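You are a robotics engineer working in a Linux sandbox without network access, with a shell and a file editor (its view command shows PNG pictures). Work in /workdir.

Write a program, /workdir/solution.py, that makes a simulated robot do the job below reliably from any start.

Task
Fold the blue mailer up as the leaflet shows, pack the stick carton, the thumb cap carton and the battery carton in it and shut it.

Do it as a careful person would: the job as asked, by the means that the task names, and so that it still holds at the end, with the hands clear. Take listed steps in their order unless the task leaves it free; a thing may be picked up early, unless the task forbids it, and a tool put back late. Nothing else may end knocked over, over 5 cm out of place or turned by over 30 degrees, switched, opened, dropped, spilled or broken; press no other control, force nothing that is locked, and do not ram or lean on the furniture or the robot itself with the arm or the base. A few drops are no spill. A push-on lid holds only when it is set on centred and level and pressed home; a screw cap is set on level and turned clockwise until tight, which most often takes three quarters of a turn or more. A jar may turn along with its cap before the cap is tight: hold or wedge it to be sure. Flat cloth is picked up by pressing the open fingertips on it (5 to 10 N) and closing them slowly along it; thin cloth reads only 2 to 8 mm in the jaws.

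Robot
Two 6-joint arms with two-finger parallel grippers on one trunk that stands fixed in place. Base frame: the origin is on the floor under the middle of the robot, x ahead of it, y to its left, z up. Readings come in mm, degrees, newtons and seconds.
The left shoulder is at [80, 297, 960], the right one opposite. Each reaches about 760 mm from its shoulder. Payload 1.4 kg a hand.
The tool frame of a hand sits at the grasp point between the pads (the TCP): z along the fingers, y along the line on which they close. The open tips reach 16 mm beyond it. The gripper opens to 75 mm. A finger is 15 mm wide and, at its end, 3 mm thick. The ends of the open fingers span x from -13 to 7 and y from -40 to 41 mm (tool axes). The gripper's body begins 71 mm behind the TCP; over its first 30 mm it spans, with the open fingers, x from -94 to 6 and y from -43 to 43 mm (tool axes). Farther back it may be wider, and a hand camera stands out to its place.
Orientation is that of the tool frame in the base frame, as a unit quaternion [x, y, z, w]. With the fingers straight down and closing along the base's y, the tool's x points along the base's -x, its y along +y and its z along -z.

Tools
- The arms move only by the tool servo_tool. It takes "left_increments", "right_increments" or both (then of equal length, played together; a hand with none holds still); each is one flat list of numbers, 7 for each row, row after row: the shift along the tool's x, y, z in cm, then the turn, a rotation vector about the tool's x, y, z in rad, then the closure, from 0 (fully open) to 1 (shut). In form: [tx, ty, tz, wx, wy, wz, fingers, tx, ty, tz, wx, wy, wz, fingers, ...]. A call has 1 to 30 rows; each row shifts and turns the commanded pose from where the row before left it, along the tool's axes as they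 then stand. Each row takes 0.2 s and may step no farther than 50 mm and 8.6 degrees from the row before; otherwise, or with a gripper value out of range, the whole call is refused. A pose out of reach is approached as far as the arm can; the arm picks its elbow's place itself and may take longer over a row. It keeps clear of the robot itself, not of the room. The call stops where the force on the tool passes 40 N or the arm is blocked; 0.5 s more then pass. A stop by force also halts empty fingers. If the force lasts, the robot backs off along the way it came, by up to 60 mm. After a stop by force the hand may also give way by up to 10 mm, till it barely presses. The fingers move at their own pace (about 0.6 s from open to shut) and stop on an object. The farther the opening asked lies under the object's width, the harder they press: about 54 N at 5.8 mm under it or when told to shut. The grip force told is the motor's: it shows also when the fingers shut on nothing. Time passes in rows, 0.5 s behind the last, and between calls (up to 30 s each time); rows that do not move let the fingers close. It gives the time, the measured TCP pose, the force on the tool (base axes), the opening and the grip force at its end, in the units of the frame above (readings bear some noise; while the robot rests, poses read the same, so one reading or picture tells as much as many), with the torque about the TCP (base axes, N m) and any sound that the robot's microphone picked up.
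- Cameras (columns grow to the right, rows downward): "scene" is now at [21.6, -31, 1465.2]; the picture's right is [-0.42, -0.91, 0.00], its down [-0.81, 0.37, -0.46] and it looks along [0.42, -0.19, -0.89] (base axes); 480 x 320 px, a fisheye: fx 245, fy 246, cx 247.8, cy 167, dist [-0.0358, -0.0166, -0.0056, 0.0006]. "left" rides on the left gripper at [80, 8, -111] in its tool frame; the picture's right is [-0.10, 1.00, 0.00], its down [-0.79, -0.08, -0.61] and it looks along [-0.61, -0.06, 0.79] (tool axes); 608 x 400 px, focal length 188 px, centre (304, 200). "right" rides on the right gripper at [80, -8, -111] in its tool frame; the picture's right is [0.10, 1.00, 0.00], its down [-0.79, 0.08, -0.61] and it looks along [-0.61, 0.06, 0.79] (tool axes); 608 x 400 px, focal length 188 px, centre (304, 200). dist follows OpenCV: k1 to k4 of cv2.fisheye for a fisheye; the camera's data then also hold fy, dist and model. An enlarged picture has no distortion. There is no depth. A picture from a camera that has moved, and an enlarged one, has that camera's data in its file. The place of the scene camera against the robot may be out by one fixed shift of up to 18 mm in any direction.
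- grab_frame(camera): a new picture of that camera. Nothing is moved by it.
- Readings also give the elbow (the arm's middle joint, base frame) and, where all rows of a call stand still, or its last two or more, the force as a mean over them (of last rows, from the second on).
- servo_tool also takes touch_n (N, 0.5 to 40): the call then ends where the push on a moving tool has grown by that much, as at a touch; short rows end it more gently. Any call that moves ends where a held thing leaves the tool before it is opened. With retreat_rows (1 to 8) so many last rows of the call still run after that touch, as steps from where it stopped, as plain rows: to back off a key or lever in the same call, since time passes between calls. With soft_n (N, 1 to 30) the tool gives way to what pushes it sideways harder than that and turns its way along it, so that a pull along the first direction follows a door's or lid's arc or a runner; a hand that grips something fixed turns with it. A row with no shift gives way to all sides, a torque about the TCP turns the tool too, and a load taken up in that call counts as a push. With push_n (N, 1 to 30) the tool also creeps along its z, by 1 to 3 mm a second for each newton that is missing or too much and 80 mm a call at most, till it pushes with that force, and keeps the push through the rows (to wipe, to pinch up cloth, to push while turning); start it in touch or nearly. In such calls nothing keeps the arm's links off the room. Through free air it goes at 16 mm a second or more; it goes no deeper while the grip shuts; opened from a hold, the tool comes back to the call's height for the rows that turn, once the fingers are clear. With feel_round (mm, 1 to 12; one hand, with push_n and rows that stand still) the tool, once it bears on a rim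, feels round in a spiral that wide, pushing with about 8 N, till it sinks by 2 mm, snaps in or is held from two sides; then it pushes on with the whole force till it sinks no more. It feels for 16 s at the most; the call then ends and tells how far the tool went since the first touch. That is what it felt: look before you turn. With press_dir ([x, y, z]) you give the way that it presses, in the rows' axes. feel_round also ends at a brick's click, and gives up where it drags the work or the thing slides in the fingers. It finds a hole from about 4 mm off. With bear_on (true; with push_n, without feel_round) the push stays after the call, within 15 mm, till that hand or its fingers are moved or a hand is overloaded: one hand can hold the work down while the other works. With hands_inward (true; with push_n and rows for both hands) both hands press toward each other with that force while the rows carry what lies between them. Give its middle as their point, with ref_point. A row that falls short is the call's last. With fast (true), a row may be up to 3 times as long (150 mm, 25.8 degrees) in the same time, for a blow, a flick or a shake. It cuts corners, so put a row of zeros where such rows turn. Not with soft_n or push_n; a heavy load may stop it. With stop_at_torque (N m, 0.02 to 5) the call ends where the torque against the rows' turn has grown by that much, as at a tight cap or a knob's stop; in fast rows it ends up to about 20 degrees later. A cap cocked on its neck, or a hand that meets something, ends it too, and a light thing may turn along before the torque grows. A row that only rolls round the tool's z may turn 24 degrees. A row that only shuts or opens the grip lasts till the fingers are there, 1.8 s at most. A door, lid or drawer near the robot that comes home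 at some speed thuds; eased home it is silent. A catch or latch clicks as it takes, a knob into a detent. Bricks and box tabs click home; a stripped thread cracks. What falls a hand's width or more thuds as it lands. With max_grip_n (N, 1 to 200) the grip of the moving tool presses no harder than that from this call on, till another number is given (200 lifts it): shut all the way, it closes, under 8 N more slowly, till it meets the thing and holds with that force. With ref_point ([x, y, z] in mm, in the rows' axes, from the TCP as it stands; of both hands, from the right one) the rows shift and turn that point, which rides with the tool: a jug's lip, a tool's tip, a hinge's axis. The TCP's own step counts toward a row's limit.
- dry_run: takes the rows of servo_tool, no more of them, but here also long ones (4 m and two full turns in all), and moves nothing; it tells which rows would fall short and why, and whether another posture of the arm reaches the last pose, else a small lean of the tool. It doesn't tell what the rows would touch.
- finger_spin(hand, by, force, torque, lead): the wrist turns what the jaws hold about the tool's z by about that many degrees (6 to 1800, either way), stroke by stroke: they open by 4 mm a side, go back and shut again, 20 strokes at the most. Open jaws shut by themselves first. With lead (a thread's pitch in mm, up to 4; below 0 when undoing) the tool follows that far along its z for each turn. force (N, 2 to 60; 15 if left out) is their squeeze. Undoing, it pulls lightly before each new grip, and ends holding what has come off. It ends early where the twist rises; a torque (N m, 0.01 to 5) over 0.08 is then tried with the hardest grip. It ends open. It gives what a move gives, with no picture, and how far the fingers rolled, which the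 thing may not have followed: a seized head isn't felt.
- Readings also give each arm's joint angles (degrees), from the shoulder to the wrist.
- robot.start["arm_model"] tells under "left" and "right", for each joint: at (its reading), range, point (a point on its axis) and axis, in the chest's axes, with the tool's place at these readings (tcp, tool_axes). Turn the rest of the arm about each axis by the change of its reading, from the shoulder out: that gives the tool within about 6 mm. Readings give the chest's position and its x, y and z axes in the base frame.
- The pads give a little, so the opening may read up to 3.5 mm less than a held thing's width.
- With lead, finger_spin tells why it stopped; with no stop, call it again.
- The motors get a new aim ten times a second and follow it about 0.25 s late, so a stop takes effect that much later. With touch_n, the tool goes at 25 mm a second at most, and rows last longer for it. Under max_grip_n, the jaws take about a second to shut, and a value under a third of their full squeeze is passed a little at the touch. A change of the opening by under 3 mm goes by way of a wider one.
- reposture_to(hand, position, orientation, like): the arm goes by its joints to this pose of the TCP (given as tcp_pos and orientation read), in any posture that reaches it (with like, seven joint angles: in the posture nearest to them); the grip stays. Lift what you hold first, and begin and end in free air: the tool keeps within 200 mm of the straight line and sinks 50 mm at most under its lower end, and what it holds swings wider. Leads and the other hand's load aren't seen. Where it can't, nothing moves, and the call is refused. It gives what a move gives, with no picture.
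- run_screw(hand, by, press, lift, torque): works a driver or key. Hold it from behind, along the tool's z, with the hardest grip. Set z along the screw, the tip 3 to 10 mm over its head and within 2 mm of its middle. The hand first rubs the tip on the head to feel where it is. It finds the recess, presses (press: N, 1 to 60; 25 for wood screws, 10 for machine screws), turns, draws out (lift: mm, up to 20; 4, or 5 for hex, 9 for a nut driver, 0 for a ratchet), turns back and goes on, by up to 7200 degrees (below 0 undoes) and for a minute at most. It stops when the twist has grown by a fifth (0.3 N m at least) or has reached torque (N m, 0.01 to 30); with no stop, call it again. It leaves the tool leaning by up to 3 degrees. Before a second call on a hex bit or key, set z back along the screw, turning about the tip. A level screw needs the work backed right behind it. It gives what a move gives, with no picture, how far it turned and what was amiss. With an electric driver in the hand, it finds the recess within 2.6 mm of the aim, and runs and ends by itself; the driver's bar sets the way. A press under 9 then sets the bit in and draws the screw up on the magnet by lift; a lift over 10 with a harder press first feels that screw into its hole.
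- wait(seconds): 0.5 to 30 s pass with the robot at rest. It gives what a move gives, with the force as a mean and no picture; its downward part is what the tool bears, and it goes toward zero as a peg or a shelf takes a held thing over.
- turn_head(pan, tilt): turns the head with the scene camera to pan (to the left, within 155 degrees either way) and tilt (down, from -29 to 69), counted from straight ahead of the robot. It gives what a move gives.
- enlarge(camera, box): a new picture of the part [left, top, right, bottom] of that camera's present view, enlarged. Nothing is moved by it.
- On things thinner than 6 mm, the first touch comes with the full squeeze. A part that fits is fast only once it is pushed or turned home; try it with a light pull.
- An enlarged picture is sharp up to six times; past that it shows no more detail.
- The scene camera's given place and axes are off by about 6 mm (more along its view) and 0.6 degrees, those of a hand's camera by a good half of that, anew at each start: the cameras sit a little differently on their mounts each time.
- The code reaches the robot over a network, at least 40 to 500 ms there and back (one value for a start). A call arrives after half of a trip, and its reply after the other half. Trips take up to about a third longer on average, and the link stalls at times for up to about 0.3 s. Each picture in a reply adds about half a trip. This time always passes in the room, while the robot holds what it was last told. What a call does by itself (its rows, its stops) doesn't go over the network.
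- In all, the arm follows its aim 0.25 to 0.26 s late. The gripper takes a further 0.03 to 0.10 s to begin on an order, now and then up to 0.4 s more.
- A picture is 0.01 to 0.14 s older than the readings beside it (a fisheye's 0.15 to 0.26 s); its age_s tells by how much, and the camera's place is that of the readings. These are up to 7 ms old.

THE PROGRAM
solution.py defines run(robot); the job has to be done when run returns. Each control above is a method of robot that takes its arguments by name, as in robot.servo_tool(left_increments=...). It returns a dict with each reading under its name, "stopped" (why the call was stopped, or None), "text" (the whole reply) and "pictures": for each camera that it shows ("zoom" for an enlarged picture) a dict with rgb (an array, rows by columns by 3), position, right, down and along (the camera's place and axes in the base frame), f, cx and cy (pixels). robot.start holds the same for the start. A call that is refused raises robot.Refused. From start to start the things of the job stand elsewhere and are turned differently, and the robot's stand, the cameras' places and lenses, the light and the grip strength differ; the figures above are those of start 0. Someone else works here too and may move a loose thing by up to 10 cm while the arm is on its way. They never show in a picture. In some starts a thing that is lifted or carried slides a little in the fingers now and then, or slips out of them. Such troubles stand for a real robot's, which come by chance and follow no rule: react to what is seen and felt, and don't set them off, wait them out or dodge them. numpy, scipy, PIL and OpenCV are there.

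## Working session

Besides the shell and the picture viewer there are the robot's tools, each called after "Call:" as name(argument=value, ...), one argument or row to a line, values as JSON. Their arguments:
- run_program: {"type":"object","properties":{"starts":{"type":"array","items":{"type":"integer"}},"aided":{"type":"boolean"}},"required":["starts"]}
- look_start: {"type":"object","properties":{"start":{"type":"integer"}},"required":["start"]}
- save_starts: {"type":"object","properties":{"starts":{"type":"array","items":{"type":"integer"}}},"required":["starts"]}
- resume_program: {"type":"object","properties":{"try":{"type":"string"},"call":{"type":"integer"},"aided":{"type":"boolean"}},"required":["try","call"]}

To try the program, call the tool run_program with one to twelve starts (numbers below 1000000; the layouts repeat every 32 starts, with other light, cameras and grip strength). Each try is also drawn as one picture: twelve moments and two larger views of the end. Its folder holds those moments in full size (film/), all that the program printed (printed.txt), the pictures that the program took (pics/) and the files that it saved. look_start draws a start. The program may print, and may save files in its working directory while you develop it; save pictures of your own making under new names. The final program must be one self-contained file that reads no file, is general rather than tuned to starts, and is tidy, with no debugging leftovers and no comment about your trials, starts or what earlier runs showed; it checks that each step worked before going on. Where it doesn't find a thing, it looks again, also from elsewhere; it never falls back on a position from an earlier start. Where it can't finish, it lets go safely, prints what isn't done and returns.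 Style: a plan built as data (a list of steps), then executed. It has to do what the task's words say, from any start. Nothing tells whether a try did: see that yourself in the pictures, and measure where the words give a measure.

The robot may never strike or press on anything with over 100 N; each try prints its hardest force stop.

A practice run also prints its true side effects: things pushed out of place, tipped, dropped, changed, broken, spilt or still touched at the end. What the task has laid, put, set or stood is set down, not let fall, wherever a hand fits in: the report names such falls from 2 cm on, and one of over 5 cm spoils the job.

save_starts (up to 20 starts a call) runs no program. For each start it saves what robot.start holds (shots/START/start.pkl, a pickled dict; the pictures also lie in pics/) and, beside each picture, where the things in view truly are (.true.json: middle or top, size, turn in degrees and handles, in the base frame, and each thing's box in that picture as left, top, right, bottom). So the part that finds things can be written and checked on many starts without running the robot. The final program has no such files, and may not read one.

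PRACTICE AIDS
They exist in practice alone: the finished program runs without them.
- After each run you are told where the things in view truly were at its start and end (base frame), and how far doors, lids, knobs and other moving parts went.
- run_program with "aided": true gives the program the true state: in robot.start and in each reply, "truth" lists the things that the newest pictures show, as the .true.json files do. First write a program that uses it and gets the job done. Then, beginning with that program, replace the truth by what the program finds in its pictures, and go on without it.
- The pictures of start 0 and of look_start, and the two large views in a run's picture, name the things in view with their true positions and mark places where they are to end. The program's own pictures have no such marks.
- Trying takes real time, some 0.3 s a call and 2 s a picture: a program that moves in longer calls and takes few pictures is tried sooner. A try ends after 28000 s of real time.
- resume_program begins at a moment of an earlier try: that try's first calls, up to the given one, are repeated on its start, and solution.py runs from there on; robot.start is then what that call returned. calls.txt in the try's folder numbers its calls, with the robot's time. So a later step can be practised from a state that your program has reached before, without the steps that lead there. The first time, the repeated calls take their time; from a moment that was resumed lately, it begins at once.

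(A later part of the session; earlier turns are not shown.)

```bash
cd /workdir; cat dev/dbg.py; cat dev/xlib.py
```

```text
import pickle,base64
np.set_printoptions(precision=1,suppress=True,linewidth=170)
def true_blank(truth):
    t=[t for t in truth if t['name']=='blue mailer'][0]
    return level_frame(*t['centre'][:2],740,t['yaw'])
def short(n): return ''.join(w[0] for w in n.split()[2:]).upper()+('id' if n.endswith('lid') else '')
def angles(truth,all=False):
    o=[];m=''
    for t in truth or []:
        if t['name']=='blue mailer': m=f"M({t['centre'][0]:.0f},{t['centre'][1]:.0f},{t['centre'][2]:.0f}) {t['yaw']:.0f} t{t['tilt']:.0f} "
        if 'now' in t and (all or abs(t['now'])>.5): o.append(short(t['name'])+f"={t['now']:.0f}")
    return m+' '.join(sorted(o))
def pack(o):
    if isinstance(o,dict): return {k:pack(v) for k,v in o.items()}
    if isinstance(o,(list,tuple)): return type(o)(pack(v) for v in o)
    if type(o).__name__ in globals() and hasattr(o,'__dict__'): return {'@':type(o).__name__,**{k:pack(v) for k,v in vars(o).items() if k not in('robot','reply')}}
    return o
def unpack(o):
    if isinstance(o,dict):
        d={k:unpack(v) for k,v in o.items() if k!='@'}
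        if '@' in o: x=object.__new__(globals()[o['@']]); x.__dict__.update({'touch':TIP,'step':None} if o['@']=='Aim' else {}); x.__dict__.update(d); return x
        return d
    if isinstance(o,(list,tuple)): return type(o)(unpack(v) for v in o)
    return o
class Spy:
    def __init__(s,r): s.r=r; s.start=r.start; s.truth=r.start.get('truth'); s.n=0
    def __getattr__(s,k):
        def f(**kw):
            s.n+=1; r=getattr(s.r,k)(**kw); [print('   >>',l) for l in r.get('text','').splitlines() if k=='servo_tool' and not l.startswith(('left','right','chest','head','time'))]; s.truth=r.get('truth',s.truth); KNOWN.update({short(t['name']):t['now'] for t in s.truth or [] if 'now' in t}); return r
        return f
STATE=None; KNOWN={}
def begin(robot,make):
    global SPY
    SPY=Spy(robot)
    if STATE is None: return make(SPY)
    d=pickle.loads(base64.b64decode(STATE)); j=unpack(d['job']); SPY.n=d['n']
    b=getattr(j,'body',j); b.robot=SPY; b.reply=robot.start; j.at_step=d['name']
    return j
def mark(j,name):
    pickle.dump(dict(job=pack(j),n=SPY.n,name=name),open(f'st_{name}.pkl','wb')); print(f'## {name} call {SPY.n}',angles(SPY.truth))
def stat(j,tag,h=None,off=TIP):
    s=''
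    if h:
        a=j.body.arms[h]; I=j.box.inverse()
        s=f"tip{I(a.tool(off))} aim{I(a.aim.tool(off))} F{I.R@a.force} w{a.opening:.0f}"
    print(tag,s,angles(SPY.truth))
def shot(j,p=(0,0,40),r=190): j.body.close_up(j.box(p),r)
FAKE=False
def need(n,lo):
    v=[KNOWN.get(n,999)]
    assert FAKE or (v and v[0]>lo),(n,v)
def best(j,hand,make,options,good=18):
    sc=[(min(good,j.body.arms[hand].margin(make(*o[1:])))-o[0],o) for o in options]
    s,o=max(sc,key=lambda t:t[0]); print('   choose',o,round(s+o[0],1))
    if s+o[0]<0: raise Failed('reach')
    return o[1:]
def padR(az,tilt,side,swing):
    z=lean(az,tilt); R=tool_axes(z,turn(Z*(az+90*side))@X); return R@turn(Y*swing)
def TT(j,hinge,az):
    hinge=vec(hinge,1.5); d=lean(az,90)
    def T(R,a,r,Fr=0,Fz=0,g=75,h=1.5,Ft=0):
        u=-d*cos(a)+Z*sin(a); n=-d*sin(a)-Z*cos(a)
        return j.aim(hinge+r*u+h*n,R,g,-Fr*u-Fz*Z-Ft*n,lower_pad(R,g))
    return T
def hold(j,hand,p,R,F=15):
    p=vec(p,3)
    j.move(**{hand:[j.aim(p+Z*60,R),j.aim(p+Z*12,R),j.aim(p,R,0,(0,0,-2)).slowly(),j.aim(p,R,0,(0,0,-F))]})
def pinch(j,hinge,az,a,r,side,swing=0,g=0,F=(0,0,0),h=0):
    "fingers along the flap (angle a) pointing at its crease; TCP at radius r"
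    d=lean(az,90); u=-d*cos(a)+Z*sin(a); n=-d*sin(a)-Z*cos(a)
    R=tool_axes(-u,side*np.cross(Z,d))@turn(Y*swing)
    return j.aim(vec(hinge,1.5)+r*u+h*n,R,g,F,(0,0,0))
def tstat(j,tag,h):
    a=j.body.arms[h]; I=j.box.inverse(); t=I@a.tool; m=I@a.aim.tool
    print(tag,f"tcp{t.p} d{t.p-m.p} rot{turn_of(t.R@m.R.T)} F{I.R@a.force} w{a.opening:.1f}",angles(SPY.truth))
def dry(j,hand,frames):
    c=j.body.arms[hand].command; rows=[]
    for f in frames:
        s=c.inverse()@f; rows+=[*s.p/10,*np.radians(turn_of(s.R)),1]; c=f
    return j.body.robot.dry_run(**{hand+'_increments':[float(v) for v in rows]})
def span(j,hand,hinge,az,L,tops,N=15,P=10,gap=4):
    b=j.body; mv=lambda w,**k:j.move(**{hand:w},**k); d=lean(az,90); ax=np.cross(Z,d)
    def A(a,side,swing,g=75,N=0,dz=0,w=75):
        R=tool_axes(-Z,side*ax)@turn(Y*swing); R=turn(ax*(a-2.3))@R
        inner=vec(0,np.sign(R[:,1]@(turn(ax*a)@d))*w/2,16)
        return j.aim(vec(hinge,3+dz)+d*(w-L-(gap if w==75 else 0)),R,g,(0,0,-N),inner)
    side,swing=best(j,hand,lambda s,w:[A(a,s,w) for a in (0,tops[-1])],[(abs(s)*.5,sd,s) for sd in (1,-1) for s in range(-30,31,10)])
    S=lambda a,*r,**k:A(a,side,swing,*r,**k)
    mv(b.swing(hand,S(0,dz=70))+[S(0,dz=12),S(0,N=2).slowly(),S(-1,N=N),S(-1,N=N)]); tstat(j,'down',hand)
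    w=L-1
    mv([S(-1,0,N,w=w)]*6,grip=P); tstat(j,'shut',hand)
    last=0
    for top in tops:
        mv([S(a,0,N,w=w) for a in range(last+5,top+1,5)]); tstat(j,f'to {top}',hand); last=top
    shot(j,vec(hinge,30),110)
    mv([S(top,75,3,w=w),S(top,75,0,w=w),S(top,75,0,w=w),S(top-15,dz=30),S(0,dz=70)],grip=200); shot(j); tstat(j,'away',hand)
def curl(j,hand,hinge,az,L,top,only=0,N=15,P=10,gap=4,stroke=55,swings=range(-40,41,10)):
    b=j.body; mv=lambda w,**k:j.move(**{hand:w},**k); d=lean(az,90); ax=np.cross(Z,d); arm=b.arms[hand]
    def A(a,side,swing,g=75,N=0,dz=0,w=75,off=0,r=0):
        R=turn(ax*a)@tool_axes(-Z,side*ax)@turn(Y*swing)
        inner=vec(0,np.sign(R[:,1]@(turn(ax*a)@d))*w/2,16)
        return j.aim(vec(hinge,3+dz)+d*off+turn(ax*a)@Z*r,R,g,(0,0,-N),inner)
    side,swing=best(j,hand,lambda s,w:[A(a,s,w) for a in (0,stroke)]+[A(top-90,s,w,w=3,r=L-30)]*(not only),[(abs(s)*.3,sd,s) for sd in (1,-1) for s in swings],10)
    S=lambda a,*r,**k:A(a,side,swing,*r,**k)
    o=75-L-gap
    mv(b.swing(hand,S(0,dz=70,off=o))+[S(0,dz=12,off=o),S(-2.3,N=2,off=o).slowly(),S(-3,N=N,off=o),S(-3,N=N,off=o)]+[S(-3,0,N,w=L-1)]*6+[S(a,0,N,w=L-1) for a in range(0,stroke+1,5)],grip=P); tstat(j,'span',hand)
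    mv([S(stroke,75,8)]*2+[S(a,75,8) for a in range(stroke,-1,-5)]+[S(0,75,8)]); tstat(j,'back',hand)
    w=L*cos(25)
    mv([S(0,0,N,w=w)]*6); tstat(j,'hook',hand); w=arm.opening
    mv([S(a,0,N,w=w) for a in range(0,stroke+1,5)]); tstat(j,'stroke',hand)
    mv([S(stroke,75,8)]*2+[S(a,75,8) for a in range(stroke,-1,-5)]+[S(0,75,8)]); tstat(j,'back',hand)
    if only: mv([S(0,75,0),S(0,75,0,dz=70)],grip=200); return
    mv([S(0,g,8,w=g).slowly(3) for g in (60,50,40,30,20,10)]+[S(0,0,8,w=3)]*3,grip=200); tstat(j,'pinch',hand)
    mv([S(a,0,8,w=3) for a in range(0,top-89,5)]); tstat(j,'top',hand); shot(j,vec(hinge,30),130)
    mv([S(a,0,3,w=3) for a in range(top-90,-6,-5)]+[S(-10,40,0,w=20,dz=5)]*3+[S(-10,40,0,w=20,dz=90)]); shot(j); tstat(j,'free',hand)
def lift(j,hand,hinge,az,L,strokes=(55,),N=13,P=6,gap=4,swings=range(-30,31,10),sides=(1,-1),skew=0):
    b=j.body; mv=lambda w,**k:j.move(**{hand:w},**k); d=lean(az,90); ax=np.cross(Z,d); arm=b.arms[hand]; G=min(75,L+gap+2)
    def A(a,side,swing,g=G,N=0,dz=0,w=G,off=0,T=0):
        R=turn(ax*a)@turn(Z*skew)@tool_axes(-Z,side*ax)@turn(Y*swing)
        inner=vec(-7*np.sign(swing)*min(1,abs(swing)/10),np.sign(R[:,1]@(turn(ax*a)@d))*w/2,16)
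        return j.aim(vec(hinge,3+dz)+d*off,R,g,T*d-N*Z,inner)
    side,swing=best(j,hand,lambda s,w:[A(a,s,w) for a in (0,max(strokes))],[(abs(s)*.3,sd,s) for sd in sides for s in swings],10)
    S=lambda a,*r,**k:A(a,side,swing,*r,**k)
    o=G-L-gap; a0=-np.degrees(3/G)-1.6
    mv(b.swing(hand,S(0,dz=70,off=o))+[S(0,dz=12,off=o),S(a0,N=2,off=o).slowly(),S(a0,N=N,off=o)]); tstat(j,'down',hand)
    for i,stroke in enumerate(strokes):
        w=L-1 if i==0 else L*cos(25); a0=a0*(i==0)
        mv([S(a0,(G+w-3)/2,N-3,w=w,T=2)]*2+[S(a0,w-3,N-3,w=w-3,T=2)]*3,grip=16); tstat(j,'near',hand)
        low=w-7
        mv([S(a0,low,N,w=w-2,T=1)]*2,grip=P); b.picture(hand); tstat(j,'shut',hand); w=max(arm.opening,w-8)
        mv([S(a,low,N,w=w) for a in (-3,-1.5,0,1.5,3,5,8,12)]); shot(j); tstat(j,'12',hand)
        if arm.opening<low+1 and 'BW' not in angles(SPY.truth): mv([S(0,G,0,dz=50)],grip=200); return False
        mv([S(a,0,N,w=w) for a in range(15,stroke+1,5)],grip=8); shot(j); tstat(j,'stroke',hand)
        if len(strokes)==1:
            mv([S(stroke,75,6)]*3+[S(stroke,75,0),S(stroke-10,75,0,dz=40),S(10,75,0,dz=110)],grip=200); return True
        mv([S(stroke,G,6)]*2+[S(a,G,6) for a in range(stroke,-1,-5)]+[S(0,G,6)])
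    mv([S(0,G,0),S(0,G,0,dz=70)],grip=200); return True
def park(j,hand): j.move(**{hand:j.body.swing(hand,park_aim(hand))},step=45)
def elastic(a): return np.radians(min(a,0.44*a+5.5))
def press(j,hand,H,F=22):
    "H(F,dz) -> aim"
    j.move(**{hand:j.body.swing(hand,H(dz=90))+[H(dz=12),H((0,0,-2)).slowly(),H((0,0,-F))]})
def hand_of(s): return 'right' if s>0 else 'left'
def HS(j,s): return lambda F=(0,0,0),dz=0: j.aim((150,-8,3+dz),turn(Y*36)@tool_axes(-Z,X),62,F,(6,0,15),s)
def unpress(j,hand,H): j.move(**{hand:[H(),H(),H(dz=10),H(dz=130)]})
def trim(j,hand,A,way,tries=3,most=6):
    arm=j.body.arms[hand]; add=0
    for i in range(tries):
        miss=(A.tool(A.touch)-arm.tool(A.touch))@(j.box.R@way)
        print(f'   miss {miss:.1f}')
        if miss<2: break
        add=min(most,add+0.15*miss); j.move(**{hand:[A.shifted(0,A.force+j.box.R@way*add)]})
def carry(j,a,b_,w=36,hand='right'):
    def C(c,g,dz=0,F=0):
        d=turn(Z*c[2])@X; out=vec(c[:2],0)-shoulder(hand)*(1,1,0)
        return Aim(Frame(vec(c[:2],740+20+dz),tool_axes(-Z,-d*np.sign(d@out))),g,(0,0,-F))
    mv=lambda w,**k:j.move(**{hand:w},**k)
    mv(j.body.swing(hand,C(a,65,90))+[C(a,65,25),C(a,65).slowly(8)]); mv([C(a,0)]*5,grip=15); print('grip',j.body.arms[hand].opening)
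    mv([C(a,0,70),C(b_,0,70),C(b_,0,10),C(b_,0,0,2).slowly()]+[C(b_,55)]*3+[C(b_,55,90)],grip=200)
def HB(j): return lambda F=(0,0,0),dz=0: j.aim((62,200,3+dz),turn(Z*-15)@turn(Y*38)@tool_axes(-Z,X),12,F,(6,0,15))
def PF(j):
    R0=turn(Y*-28)@tool_axes(-Z,-X); sg=np.sign(R0[1,1])
    def P(a,g=56,phi=0,F=(0,0,0),h=0):
        t=np.interp(phi,(80,150),(0,TILT))
        top=vec(-40,51.5-103*cos(phi)-70*cos(a-t)-1.5-h,1.5+103*sin(phi)+70*sin(a-t))
        return j.aim(top,turn(X*t)@R0,g,F,(0,-sg*max(g,3)/2,-6))
    return P
TILT=8
def close_in(j,aims,mask=(1,1,0),tries=4,tol=3):
    off={h:np.zeros(3) for h in aims}
    for _ in range(tries):
        miss={h:(a.tool(a.touch)-j.body.arms[h].tool(a.touch))*mask for h,a in aims.items()}; print('   miss',*miss.values())
        if max(map(np.linalg.norm,miss.values()))<tol: break
        for h in aims: off[h]=off[h]+0.9*miss[h]
        j.move(step=10,**{h:[a.shifted(off[h],a.force)] for h,a in aims.items()})
def drag(j,goal,N=7):
    b=j.body; start=j.box
    def D(s,share,N=N,dz=0,k=0):
        p=vec(110*s,0,3); way=goal(p)-start(p)
        j.box=start.toward(goal,share); a=j.aim((110,0,3+dz),turn(Y*25)@tool_axes(-Z,X),30,(0,0,-N),(5,0,15),s)
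        a.force=a.force+k*0.45*N*way/max(10,np.linalg.norm(way)); return a
    both=lambda f,**k:j.move(**{hand_of(s):f(s) for s in(1,-1)},**k)
    both(lambda s:b.swing(hand_of(s),D(s,0,0,80))+[D(s,0,0,80)]); both(lambda s:[D(s,0,0,12),D(s,0,1).slowly(),D(s,0),D(s,0)])
    both(lambda s:[D(s,0,k=1)]+[D(s,t,k=1) for t in np.linspace(0,1,6)]+[D(s,1,k=1)],step=12); close_in(j,{hand_of(s):D(s,1,k=1) for s in(1,-1)}); stat(j,'drag','left'); stat(j,'drag','right')
    both(lambda s:[D(s,1),D(s,1,0),D(s,1,0,10),D(s,1,0,80)]); j.box=true_blank(SPY.truth); stat(j,'dragged')
def catch(j):
    b=j.body; P=PF(j)
    press(j,'right',HB(j),13); print('lead',b.arms['right'].command.p-b.arms['right'].reading.p); stat(j,'hold','right')
    j.move(left=b.swing('left',P(24,h=10).shifted(Z*60))+[P(24,h=10),P(24).slowly()]+[P(25,F=(0,2,0)),P(28,F=(0,4,0))]+[P(a,F=(0,4,0)) for a in range(30,91,4)]); stat(j,'up','left')
    j.move(left=[P(90,g,F=(0,3,0)) for g in (40,30,20,10,0,0,0)]); tstat(j,'pinch','left'); assert b.arms['left'].opening>1 or FAKE
def tilt_base(j):
    b=j.body; P=PF(j); H=HB(j)
    def force(phi,k=1):
        Fn=(0.28*(elastic(phi)+np.radians(np.interp(phi,(0,50,90,150),(-42,8,25,45))))+np.interp(phi,(130,155),(0,.4)))/0.103
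        return vec(0,sin(phi),cos(phi))*Fn*k+vec(0,cos(phi),-sin(phi))*np.interp(phi,(0,20,60,110,150),(0,5,8,8,4))
    for lo,hi in((5,60),(65,110),(115,155)):
        j.move(left=[P(90,0,p,force(p)) for p in range(lo,hi+1,5)]); shot(j,(0,70,60),190); tstat(j,f'phi {hi}','left')
    j.move(left=[P(90,0,p,force(p,(p-90)/70)*np.interp(p,(95,120),(0.2,1))) for p in range(150,94,-5)]); tstat(j,'relaxed','left')
    j.move(right=[H(),H(),H(dz=8),H(dz=50),H(dz=150).shifted(j.box.R@vec(80,-60,0))]); tstat(j,'free','left'); park(j,'right')
    j.box=level_frame(385,57,740,-93)
    j.move(left=[P(90,0,p,(0,0,-2)) for p in range(90,-1,-5)]+[P(90,0,0,(0,0,-3))]); shot(j); tstat(j,'down','left')
    j.move(left=[P(90,50)]*2+[P(a) for a in (80,70,60,50,40,30)]+[P(30,h=8),P(30,h=8).shifted(Z*100)]); shot(j)
def back_wall(j,s):
    b=j.body; hand=hand_of(s); mv=lambda w:j.move(**{hand:w})
    def Q(a,F=0,x=45,h=0):
        u=vec(0,cos(a),sin(a)); n=vec(0,sin(a),-cos(a))
        p=vec(x,51.5,1.5)+56*u+(np.interp(a,(15,60,90,150),(5,7,8.5,5))+h)*n
        R=turn(Y*np.interp(a,(30,90,135),(68,62,30)))@tool_axes(-Z,-Y)
        return j.aim(p,R,0,-F*n-u*min(0.6*F,2.5),TIP,s)
    mv(b.swing(hand,Q(24,x=165).shifted(j.box.R@vec(20*s,-30,70)))+[Q(24,x=165),Q(24,x=110),Q(45,x=45).slowly(10)]); shot(j,(70*s,70,20),120); stat(j,'under',hand)
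    last=45
    for top in (70,110,155):
        A=list(range(last,top+1,5)); last=top
        F=[(0.3*min(elastic(a),np.radians(max(0,a-38))))/.056+np.interp(a,(110,155),(0,3)) for a in A]
        mv([Q(a,f) for a,f in zip(A,F)]); shot(j,(20*s,30,50),160); stat(j,f'to {top}',hand)
    trim(j,hand,Q(155,F[-1]),vec(0,-0.42,-0.9)); stat(j,'trim',hand)
    mv([Q(a,(a-90)/10) for a in range(150,89,-10)]+[Q(85,h=15),Q(85,h=15,x=165),Q(85,h=15,x=175).shifted(j.box.R@vec(20*s,-100,40))]); shot(j); stat(j,'free',hand)
def front_wall(j,s):
    b=j.body; hand=hand_of(s); mv=lambda w:j.move(**{hand:w})
    def Q(a,F=0,h=0):
        u=vec(0,-cos(a),sin(a)); n=vec(0,-sin(a),-cos(a)); o=vec(20,-51.5,1.5)
        p=o+55*u+(4.5+h)*n if a>=85 else o+70*u+vec(0,-7-h,-16)
        R=turn(X*np.interp(a,(40,80,130),(8,18,8)))@turn(Y*28)@tool_axes(-Z,X)
        return j.aim(p,R,0,-F*n-u*np.interp(a,(80,90,110,130),(0,1,1,-0.5)) if a>60 else Y*F,TIP,s)
    mv(b.swing(hand,Q(35,h=8).shifted(Z*90))+[Q(35,h=8),Q(35)]); stat(j,'at',hand)
    last=40
    for top in (90,155):
        A=list(range(last,top+1,5)); last=top
        F=[max(2.5,0.27*min(elastic(a),np.radians(max(0,a-35)))/.055)+np.interp(a,(130,155),(0,8)) for a in A]
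        mv([Q(a,f) for a,f in zip(A,F)]); shot(j,(0,-30,30),130); stat(j,f'to {top}',hand)
    trim(j,hand,Q(155,F[-1]),vec(0,0.42,-0.9)); stat(j,'trim',hand)
    mv([Q(a,(a-90)/10) for a in range(150,89,-10)]+[Q(85,h=15),Q(85,h=15).shifted(Z*80)]); shot(j); stat(j,'free',hand)
def ear(j,s,e,top=155):
    "e=-1 front, +1 back"
    b=j.body; h=hand_of(s)
    def Q(a,F=0,gap=0):
        u=vec(cos(a),-e*sin(a),0); n=vec(sin(a),e*cos(a),0)
        az=np.interp(a,(-30,60,150),(-5,-10,-35) if e>0 else (-35,-25,0))
        R=turn(Z*az)@turn(Y*50)@tool_axes(-Z,-Y)
        return j.aim(vec(85,51.5*e,18)+34*u+(np.interp(a,(0,90,150),(8,3,7))+gap)*n,R,0,-F*n,TIP,s)
    g=10 if e>0 else 22
    out=j.box.R@vec(50*s,-5,35)
    j.move(**{h:b.swing(h,Q(-30,gap=g).shifted(out+j.box.R@vec(20*s,-20,25)))+[Q(-30,gap=g).shifted(out),Q(-30,gap=g),Q(-30)]}); stat(j,'at',h)
    last=-20
    for t in (80,top):
        A=list(range(last,t+1,5)); last=t
        F=[0.1*elastic(a+25)/.034 for a in A]
        j.move(**{h:[Q(a,f) for a,f in zip(A,F)]}); shot(j,(70*s,0,40),120); stat(j,f'to {t}',h)
    j.move(**{h:[Q(a,(a-90)/20) for a in range(top-5,89,-10)]+[Q(85,gap=15),Q(85,gap=15).shifted(out*1.5)]}); shot(j); stat(j,'free',h)
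def front_ear(j,s,top=155,a0=28):
    b=j.body; h=hand_of(s)
    def P(a,g=0,dz=0):
        R=turn(Z*a)@turn(Y*-np.interp(a,(30,90,150),(0,14,5)))@tool_axes(-Z,-X)
        return j.aim(vec(85,-51.5,48+dz)+turn(Z*a)@X*26,R,g,(0,0,0),TIP,s)
    j.move(**{h:b.swing(h,P(a0,70,70))+[P(a0,70,25),P(a0,70).slowly(8)]+[P(a0,g) for g in(50,30,15,0,0,0)]}); tstat(j,'pinch',h)
    j.move(**{h:[P(a) for a in range(a0+2,top+1,5)]}); shot(j,(70*s,0,40),120); tstat(j,'top',h)
    j.move(**{h:[P(a) for a in range(top,89,-5)]+[P(90,20)]*2+[P(90,20,60)]}); shot(j); tstat(j,'free',h)
def G(j,s,g=0,F=0,dz=0,roll=0): return j.aim((-68,-51.5,46+dz),turn(Y*(-40-roll))@tool_axes(-Z,-X),g,(0,0,-F),TIP,s)
def grasp(j,s,F=12):
    h=hand_of(-s); j.move(**{h:j.body.swing(h,G(j,s,50,dz=70))+[G(j,s,50,dz=35),G(j,s,50).slowly(10)]+[G(j,s,g) for g in(35,20,10,0,0,0)]+[G(j,s,0,F)]},grip=200); tstat(j,'grasp',h)
def ungrasp(j,s):
    h=hand_of(-s); j.move(**{h:[G(j,s),G(j,s)]+[G(j,s,30)]*3+[G(j,s,30,dz=80)]}); park(j,h)
def roll(j,s):
    b=j.body; h=hand_of(s); mv=lambda w,**k:j.move(**{h:w},**k)
    u=lambda a:vec(cos(a),0,sin(a))
    RR=lambda t:turn(Y*t)@turn(X*22)@tool_axes(-Z,-Y)
    def U(p,t,g=0,F=(0,0,0)): return j.aim(p,RR(t),g,F,(0,g/2,16),s)
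    def K(al,rho,r,t,g=0,F=1.5):
        be=al+rho; p=vec(88.2,0,1.5)+71.1*u(al)+6.8*u(al+rho/2)+r*u(be)+5*u(be-90)
        return U(p,t,g,F*u(be+90))
    def V(t,g,z,F=(-3,0,-2),close=None): return j.aim((89.7,0,z),RR(t),g if close is None else close,F,(0,-g/2,16),s)
    o=hand_of(-s); j.move(**{o:[G(j,s),G(j,s,dz=35,roll=3).slowly(8)],h:b.swing(h,U((275,-10,70),55))}); shot(j,(100*s,0,30),170); tstat(j,'lifted',o)
    mv([U((265,-10,16),55),U((260,-10,10),55).slowly(),U((205,-5,12),55).slowly(8)]); shot(j,(170*s,0,30),120); stat(j,'under',h)
    j.move(**{o:[G(j,s,dz=5).slowly(8),G(j,s).slowly(),G(j,s,0,12)]}); shot(j,(170*s,0,30),120); tstat(j,'lowered',o); j.box=true_blank(SPY.truth); mark(j,'under')
    mv([K(8,35,45,55),K(20,42,45,55),K(38,50,42,52),K(55,55,40,50)],step=12); shot(j,(100*s,0,50),120); stat(j,'55',h)
    mv([K(60,56,40,50,30),K(65,58,40,50,60),K(78,60,38,50,60),V(50,60,52)],step=12); shot(j,(70*s,0,50),120); tstat(j,'90',h)
    mv([V(40,58,42),V(25,49,38)],step=12); shot(j,(70*s,0,50),120); tstat(j,'120',h)
    mv([V(10,38,28),V(3,34,24)],step=12); shot(j,(70*s,0,50),120); tstat(j,'150',h); mark(j,'prelock')
    mv([V(0,g,24,(-1,0,0)) for g in (26,18,10)]+[V(0,10,24,(0,0,0),0)]*4,grip=30); shot(j,(70*s,0,50),120); tstat(j,'lock',h); print(b.reply['text'])
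    mv([V(0,10,24,(0,0,0),30)]*3,grip=200); tstat(j,'open',h)
    mv([V(0,10,130,(0,0,0),30)]); park(j,h); shot(j,(70*s,0,50),120); tstat(j,'away',h)
def HB(j): return lambda F=(0,0,0),dz=0: j.aim((58,106,3+dz),turn(Y*33)@tool_axes(-Z,X),14,F,(7,0,16))
TILT=-4
def catch(j):
    b=j.body; P=PF(j)
    press(j,'right',HB(j),20); stat(j,'hold','right')
    j.move(left=b.swing('left',P(24,h=10).shifted(Z*60))+[P(24,h=10),P(24).slowly()]+[P(25,F=(0,2,0)),P(28,F=(0,4,0))]+[P(a,F=(0,4,0)) for a in range(30,91,4)]); stat(j,'up','left')
    j.move(left=[P(90,g,F=(0,3,0)) for g in (40,30,20,10,0,0,0)]); tstat(j,'pinch','left'); assert b.arms['left'].opening>1 or FAKE
def bforce(phi,k=1,N=0):
    n=vec(0,sin(phi),cos(phi)); u=vec(0,-cos(phi),sin(phi))
    Fn=0.5+0.28*(elastic(phi)+np.radians(np.interp(phi,(0,50,90,150),(-42,8,25,45))))/0.103+np.interp(phi,(130,155),(0,4))
    return n*Fn*k-u*N
def HW(j): return lambda F=(0,0,0),dz=0: j.aim((58,116,3+dz),turn(X*1.5)@turn(Y*30)@tool_axes(-Z,X),75,F,(7,37.5,16))
def tilt1(j):
    b=j.body; P=PF(j); H=HW(j)
    j.move(left=[P(90,0,p,bforce(p)) for p in range(5,101,5)]); tstat(j,'100','left')
    j.move(left=[P(90,0,p,bforce(p)) for p in range(105,121,5)]); shot(j,(0,60,60),190); tstat(j,'120','left')
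    j.move(left=[P(90,0,120,bforce(120,1,8))]*2); tstat(j,'N','left')
    j.move(right=[H(),H(),H(dz=8),H(dz=8).shifted(j.box.R@vec(50,45,20)),H(dz=8).shifted(j.box.R@vec(180,55,120))]); tstat(j,'free','left')
    j.move(right=[H(dz=8).shifted(j.box.R@vec(290,-60,170))]); shot(j,(0,30,60),190)
def PT(j,phi,t,F=(0,0,0),g=0):
    R0=turn(Y*-28)@tool_axes(-Z,-X); sg=np.sign(R0[1,1])
    top=vec(-40,51.5-103*cos(phi),1.5+103*sin(phi))+turn(X*t)@vec(0,-1.5,70)
    return j.aim(top,turn(X*t)@R0,g,F,(0,-sg*1.5,-6))
def tilt2(j):
    b=j.body
    j.move(left=[PT(j,p,-3,bforce(p,1,7)) for p in range(125,146,5)]); shot(j,(0,70,60),190); tstat(j,'phi 145','left')
    b.robot.wait(seconds=30); tstat(j,'waited','left')
    T=lambda p:np.interp(p,(0,20,60,100,140),(10,28,42,40,0))
    for lo,hi in((140,100),(95,70),(65,40)):
        j.move(left=[PT(j,p,T(p),(0,0,-np.interp(p,(40,70,100,140),(4,3,2,6)))) for p in range(lo,hi-1,-5)]); shot(j,(0,70,60),190); tstat(j,f'back {hi}','left')
    j.move(left=[PT(j,p,T(p),(0,0,-4)) for p in range(35,-1,-5)]+[PT(j,0,0,(0,0,-6))]); shot(j); tstat(j,'down','left')
    j.box=true_blank(SPY.truth); place(j,level_frame(392,65,740,-92)); j.move(left=[PT(j,0,0,(0,0,-12))])
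def place(j,goal):
    P=PF(j); start=j.box; w=[P(90,0).shifted(Z*8)]
    j.box=goal; w+=[P(90,0).shifted(Z*8).slowly(12),P(90,0,0,(0,0,-3)).slowly()]
    j.move(left=w); stat(j,'placed','left')
    if not FAKE: j.box=true_blank(SPY.truth)
def G(j,s,g=0,F=0,dz=0,roll=0,Fy=0,x=-66): return j.aim((x,-51.5,50+dz),turn(Y*(-40-roll))@tool_axes(-Z,-X),g,(0,Fy,-F),TIP,s)
def back_push(j,s,top,a0=65,wait=8):
    b=j.body; h=hand_of(s); o=hand_of(-s)
    def Q(a,F=0,gap=0,x=60):
        u=vec(0,cos(a),sin(a)); n=vec(0,sin(a),-cos(a))
        R=turn(Z*np.interp(a,(60,100,150),(8,4,0)))@turn(Y*np.interp(a,(90,150),(62,52)))@tool_axes(-Z,-Y)
        return j.aim(vec(x,51.5,1.5)+54*u+(np.interp(a,(90,150),(8.5,6))+gap)*n,R,0,-F*n,TIP,s)
    j.move(**{h:b.swing(h,Q(a0,gap=25,x=175).shifted(Z*40))+[Q(a0,gap=25,x=165),Q(a0,gap=25),Q(a0)]}); shot(j,(60*s,60,60),140); stat(j,'behind',h)
    A=list(range(a0+5,top+1,5)); F=[0.8+0.28*np.radians(max(0,a-a0))/.054+np.interp(a,(130,155),(0,8)) for a in A]
    j.move(**{h:[Q(a,f) for a,f in zip(A,F)],o:[G(j,s,0,16,Fy=.5*f*sin(a)) for a,f in zip(A,F)]}); b.robot.wait(seconds=wait); shot(j,(20*s,20,60),160); stat(j,f'to {top}',h)
    A=list(range(top-5,79,-10))
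    j.move(**{h:[Q(a,max(0,(a-85)/12)) for a in A]+[Q(80,gap=20),Q(80,gap=20,x=165)],o:[G(j,s,0,14)]}); shot(j); stat(j,'free',h)
def ear(j,s,e,top=155):
    b=j.body; h=hand_of(s)
    def Q(a,F=0,gap=0):
        u=vec(cos(a),-e*sin(a),0); n=vec(sin(a),e*cos(a),0)
        if e>0: R=turn(Z*np.interp(a,(-30,60,150),(8,-5,-35)))@turn(Y*52)@tool_axes(-Z,-Y); d=np.interp(a,(0,90,150),(8,3,7))
        else: R=turn(Z*np.interp(a,(0,90,150),(-32,-15,8)))@turn(Y*45)@tool_axes(-Z,X); d=np.interp(a,(0,90,150),(6,6,8))
        W=turn(X*-np.interp(a,(-10,30,90,150),(22,12,10,20))) if e>0 else np.eye(3)
        return j.aim(vec(85,51.5*e,1.5)+W@(vec(0,0,20)+35*u+(d+gap)*n),R,0,-F*W@n,TIP,s)
    a0=-5
    out=j.box.R@vec(50*s,0,35)
    j.move(**{h:b.swing(h,Q(a0,gap=14).shifted(out))+[Q(a0,gap=14).shifted(out),Q(a0,gap=14),Q(a0)]}); stat(j,'at',h)
    A=list(range(a0+5,top+1,5))
    j.move(**{h:[Q(a,0.5+0.1*elastic(a-a0)/.035) for a in A]}); b.robot.wait(seconds=4); shot(j,(70*s,0,40),120); stat(j,f'to {top}',h)
    j.move(**{h:[Q(a,(a-90)/20) for a in range(top-5,89,-10)]+[Q(85,gap=15),Q(85,gap=15).shifted(out*(1,1,2))]}); shot(j); stat(j,'free',h)
def roll(j,s):
    b=j.body; h=hand_of(s); o=hand_of(-s); mv=lambda w,**k:j.move(**{h:w},**k)
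    u=lambda a:vec(cos(a),0,sin(a))
    RR=lambda t:turn(Y*t)@turn(X*25)@tool_axes(-Z,-Y)
    def U(p,t,g=0,F=(0,0,0)): return j.aim(vec(p)-3*Y,RR(t),g,F,(0,g/2,16),s)
    def K(al,rho,r,t,g=0,F=1.5):
        be=al+rho; p=vec(88.2,0,1.5)+71.1*u(al)+6.8*u(al+rho/2)+r*u(be)+5*u(be-90)
        return U(p,t,g,F*u(be+90))
    def V(t,g,z,F=(-3,0,-2),close=None): return j.aim((89.7,0,z),RR(t),g if close is None else close,F,(0,-g/2,16),s)
    j.move(**{o:[G(j,s),G(j,s,dz=35,roll=3).slowly(8)],h:b.swing(h,U((275,-10,70),55))}); tstat(j,'lifted',o)
    mv([U((265,-10,16),55),U((260,-10,10),55).slowly(),U((205,-5,12),55).slowly(8)])
    j.move(**{o:[G(j,s,dz=5).slowly(8),G(j,s).slowly(),G(j,s,0,12)]}); shot(j,(130*s,0,30),150); tstat(j,'lowered',o); j.box=true_blank(SPY.truth); mark(j,'under')
    mv([K(8,35,45,55),K(20,42,45,55),K(38,50,42,52),K(55,55,40,50)],step=12); shot(j,(100*s,0,50),120); stat(j,'55',h)
    mv([K(60,56,40,50,30),K(65,58,40,50,60),K(78,60,38,50,60),V(50,60,52),V(40,58,42),V(25,49,38)],step=12); shot(j,(70*s,0,50),120); tstat(j,'120',h)
    mv([V(10,38,28),V(3,34,22),V(0,34,12,(-1,0,-3))],step=12); tstat(j,'150',h); mark(j,'prelock')
    mv([V(0,g,12,(-1,0,0)) for g in (26,18)]+[V(0,12,12,(0,0,0),0)]*5,grip=35); shot(j,(70*s,0,50),120); tstat(j,'lock',h)
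    mv([V(0,10,12,(0,0,0),30)]*3+[V(0,10,130,(0,0,0),30)],grip=200); park(j,h); shot(j,(70*s,0,50),120); tstat(j,'away',h)
def back_push(j,s,top,a0=65,wait=8):
    b=j.body; h=hand_of(s)
    def Q(a,F=0,gap=0,x=60):
        u=vec(0,cos(a),sin(a)); n=vec(0,sin(a),-cos(a))
        R=turn(Z*np.interp(a,(60,100,150),(8,4,0)))@turn(Y*np.interp(a,(90,150),(62,52)))@tool_axes(-Z,-Y)
        return j.aim(vec(x,51.5,1.5)+54*u+(np.interp(a,(90,150),(8.5,6))+gap)*n,R,0,-F*n,TIP,s)
    j.move(**{h:b.swing(h,Q(a0,gap=25,x=175).shifted(Z*40))+[Q(a0,gap=25,x=165),Q(a0,gap=25),Q(a0)]}); stat(j,'behind',h)
    A=list(range(a0+5,top+1,5)); F=[0.8+0.28*np.radians(max(0,a-a0))/.054+np.interp(a,(130,155),(0,5)) for a in A]
    j.move(**{h:[Q(a,f) for a,f in zip(A,F)]}); b.robot.wait(seconds=wait); shot(j,(20*s,20,60),160); stat(j,f'to {top}',h)
    A=list(range(top-5,79,-10))
    j.move(**{h:[Q(a,max(0,(a-85)/12)) for a in A]+[Q(80,gap=20),Q(80,gap=20,x=165)]}); shot(j); stat(j,'free',h)
def ear(j,s,e,top=155,wall=86):
    b=j.body; h=hand_of(s)
    def Q(a,F=0,gap=0):
        u=vec(cos(a),-e*sin(a),0); n=vec(sin(a),e*cos(a),0)
        if e>0: R=turn(Z*np.interp(a,(-30,60,150),(8,-5,-35)))@turn(Y*52)@tool_axes(-Z,-Y); d=np.interp(a,(0,90,150),(8,3,7))
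        else: R=turn(Z*np.interp(a,(0,90,150),(-32,-15,8)))@turn(Y*45)@tool_axes(-Z,X); d=np.interp(a,(0,90,150),(6,6,8))
        W=turn(X*(wall-90+np.interp(a,(-10,30,90,150),(0,10,8,-6)))) if e>0 else np.eye(3)
        return j.aim(vec(85,51.5*e,1.5)+W@(vec(0,0,20)+35*u+(d+gap)*n),R,0,-F*W@n,TIP,s)
    a0=-5
    out=j.box.R@vec(50*s,0,35)
    j.move(**{h:b.swing(h,Q(a0,gap=14).shifted(out))+[Q(a0,gap=14).shifted(out),Q(a0,gap=14),Q(a0)]})
    A=list(range(a0+5,top+1,5))
    j.move(**{h:[Q(a,0.5+0.1*elastic(a-a0)/.035) for a in A]}); b.robot.wait(seconds=4); shot(j,(70*s,0,40),120); stat(j,f'to {top}',h)
    j.move(**{h:[Q(a,(a-90)/20) for a in range(top-5,89,-10)]+[Q(85,gap=15),Q(85,gap=15).shifted(out*(1,1,2))]}); shot(j); stat(j,'free',h)
def recatch(j,s,a0=40):
    b=j.body; h=hand_of(-s); R0=turn(Y*-40)@tool_axes(-Z,-X); sg=np.sign(R0[1,1])
    def P(a,g=56,F=(0,0,0),dz=0): return j.aim((-66,-53-70*cos(a),dz+70*sin(a)-20),R0,g,F,(0,-sg*max(g,3)/2,16),s)
    j.move(**{h:b.swing(h,P(a0,dz=70))+[P(a0,dz=20),P(a0).slowly(8)]+[P(a,F=(0,3,0)) for a in range(a0+5,91,5)]+[P(90,g,F=(0,3,0)) for g in (40,30,20,10,0,0,0)]+[G(j,s,0,12)]}); tstat(j,'pinch',h)
def W(j,s,g=0,F=0,dz=0,roll=0): return j.aim((84.8,-3,38+dz),turn(Y*roll)@turn(X*20)@tool_axes(-Z,-Y),g,(0,0,-F),TIP,s)
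def roll(j,s,H,up=35):
    b=j.body; h=hand_of(s); o=hand_of(-s); mv=lambda w,**k:j.move(**{h:w},**k)
    u=lambda a:vec(cos(a),0,sin(a))
    RR=lambda t:turn(Y*t)@turn(X*25)@tool_axes(-Z,-Y)
    def U(p,t,g=0,F=(0,0,0)): return j.aim(vec(p)-3*Y,RR(t),g,F,(0,g/2,16),s)
    def K(al,rho,r,t,g=0,F=1.5):
        be=al+rho; p=vec(88.2,0,1.5)+71.1*u(al)+6.8*u(al+rho/2)+r*u(be)+5*u(be-90)
        return U(p,t,g,F*u(be+90))
    def V(t,g,z,F=(-3,0,-2),close=None): return j.aim((89.7,0,z),RR(t),g if close is None else close,F,(0,-g/2,16),s)
    j.move(**{o:[H(),H(dz=up,roll=3).slowly(8)],h:b.swing(h,U((275,-10,70),55))}); shot(j,(130*s,0,30),150); tstat(j,'lifted',o)
    mv([U((265,-10,16),55),U((260,-10,10),55).slowly(),U((205,-5,12),55).slowly(8)])
    j.move(**{o:[H(dz=5).slowly(8),H().slowly(),H(0,12)]}); shot(j,(130*s,0,30),150); tstat(j,'lowered',o); j.box=true_blank(SPY.truth); mark(j,'under')
    mv([K(8,35,45,55),K(20,42,45,55),K(38,50,42,52),K(55,55,40,50)],step=12); shot(j,(100*s,0,50),120); stat(j,'55',h)
    mv([K(60,56,40,50,30),K(65,58,40,50,60),K(78,60,38,50,60),V(50,60,52),V(40,58,42),V(25,49,38)],step=12); shot(j,(70*s,0,50),120); tstat(j,'120',h)
    mv([V(10,38,28),V(3,34,22),V(0,34,12,(-1,0,-3))],step=12); tstat(j,'150',h); mark(j,'prelock')
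    mv([V(0,g,15,(-1,0,0)) for g in (26,18)]+[V(0,12,15,(0,0,0),0)]*5+[V(0,10,13,(0,0,-15),0)]*2,grip=12); tstat(j,'lock',h)
    mv([V(0,10,13,(0,0,0),0)]*2+[V(0,10,13,(0,0,0),25)]*4+[V(0,10,100,(0,0,0),25)]); tstat(j,'up',h)
    T=lambda z,F=0:j.aim((83,0,z),turn(Y*5)@tool_axes(-Z,X),0,(0,0,-F),TIP,s)
    mv([T(100),T(84),T(75,2).slowly(),T(75,18),T(75,18),T(75),T(110)],grip=200); shot(j,(70*s,0,50),120); tstat(j,'pressed',h)
def ear(j,s,e,top=155,wall=86):
    b=j.body; h=hand_of(s)
    def Q(a,F=0,gap=0):
        u=vec(cos(a),-e*sin(a),0); n=vec(sin(a),e*cos(a),0)
        if e>0: R=turn(Z*np.interp(a,(-30,60,150),(0,-8,-35)))@turn(Y*52)@tool_axes(-Z,-Y); d=np.interp(a,(0,90,150),(8,3,7))
        else: R=turn(Z*np.interp(a,(0,90,150),(-32,-15,8)))@turn(Y*45)@tool_axes(-Z,X); d=np.interp(a,(0,90,150),(6,6,8))
        W=turn(X*e*(wall-90))
        return j.aim(vec(85,51.5*e,1.5)+W@(vec(0,0,20)+35*u+(d+gap)*n),R,0,-F*W@n,TIP,s)
    a0=-5
    out=j.box.R@vec(50*s,0,35)
    j.move(**{h:b.swing(h,Q(a0,gap=14).shifted(out))+[Q(a0,gap=14).shifted(out),Q(a0,gap=14),Q(a0)]})
    A=list(range(a0+5,top+1,5))
    j.move(**{h:[Q(a,0.5+0.1*elastic(a-a0)/.035) for a in A]}); b.robot.wait(seconds=4); shot(j,(70*s,0,40),120); stat(j,f'to {top}',h)
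    j.move(**{h:[Q(a,(a-90)/20) for a in range(top-5,89,-10)]+[Q(85,gap=15),Q(85,gap=15).shifted(out*(1,1,2))]}); shot(j); stat(j,'free',h)
```

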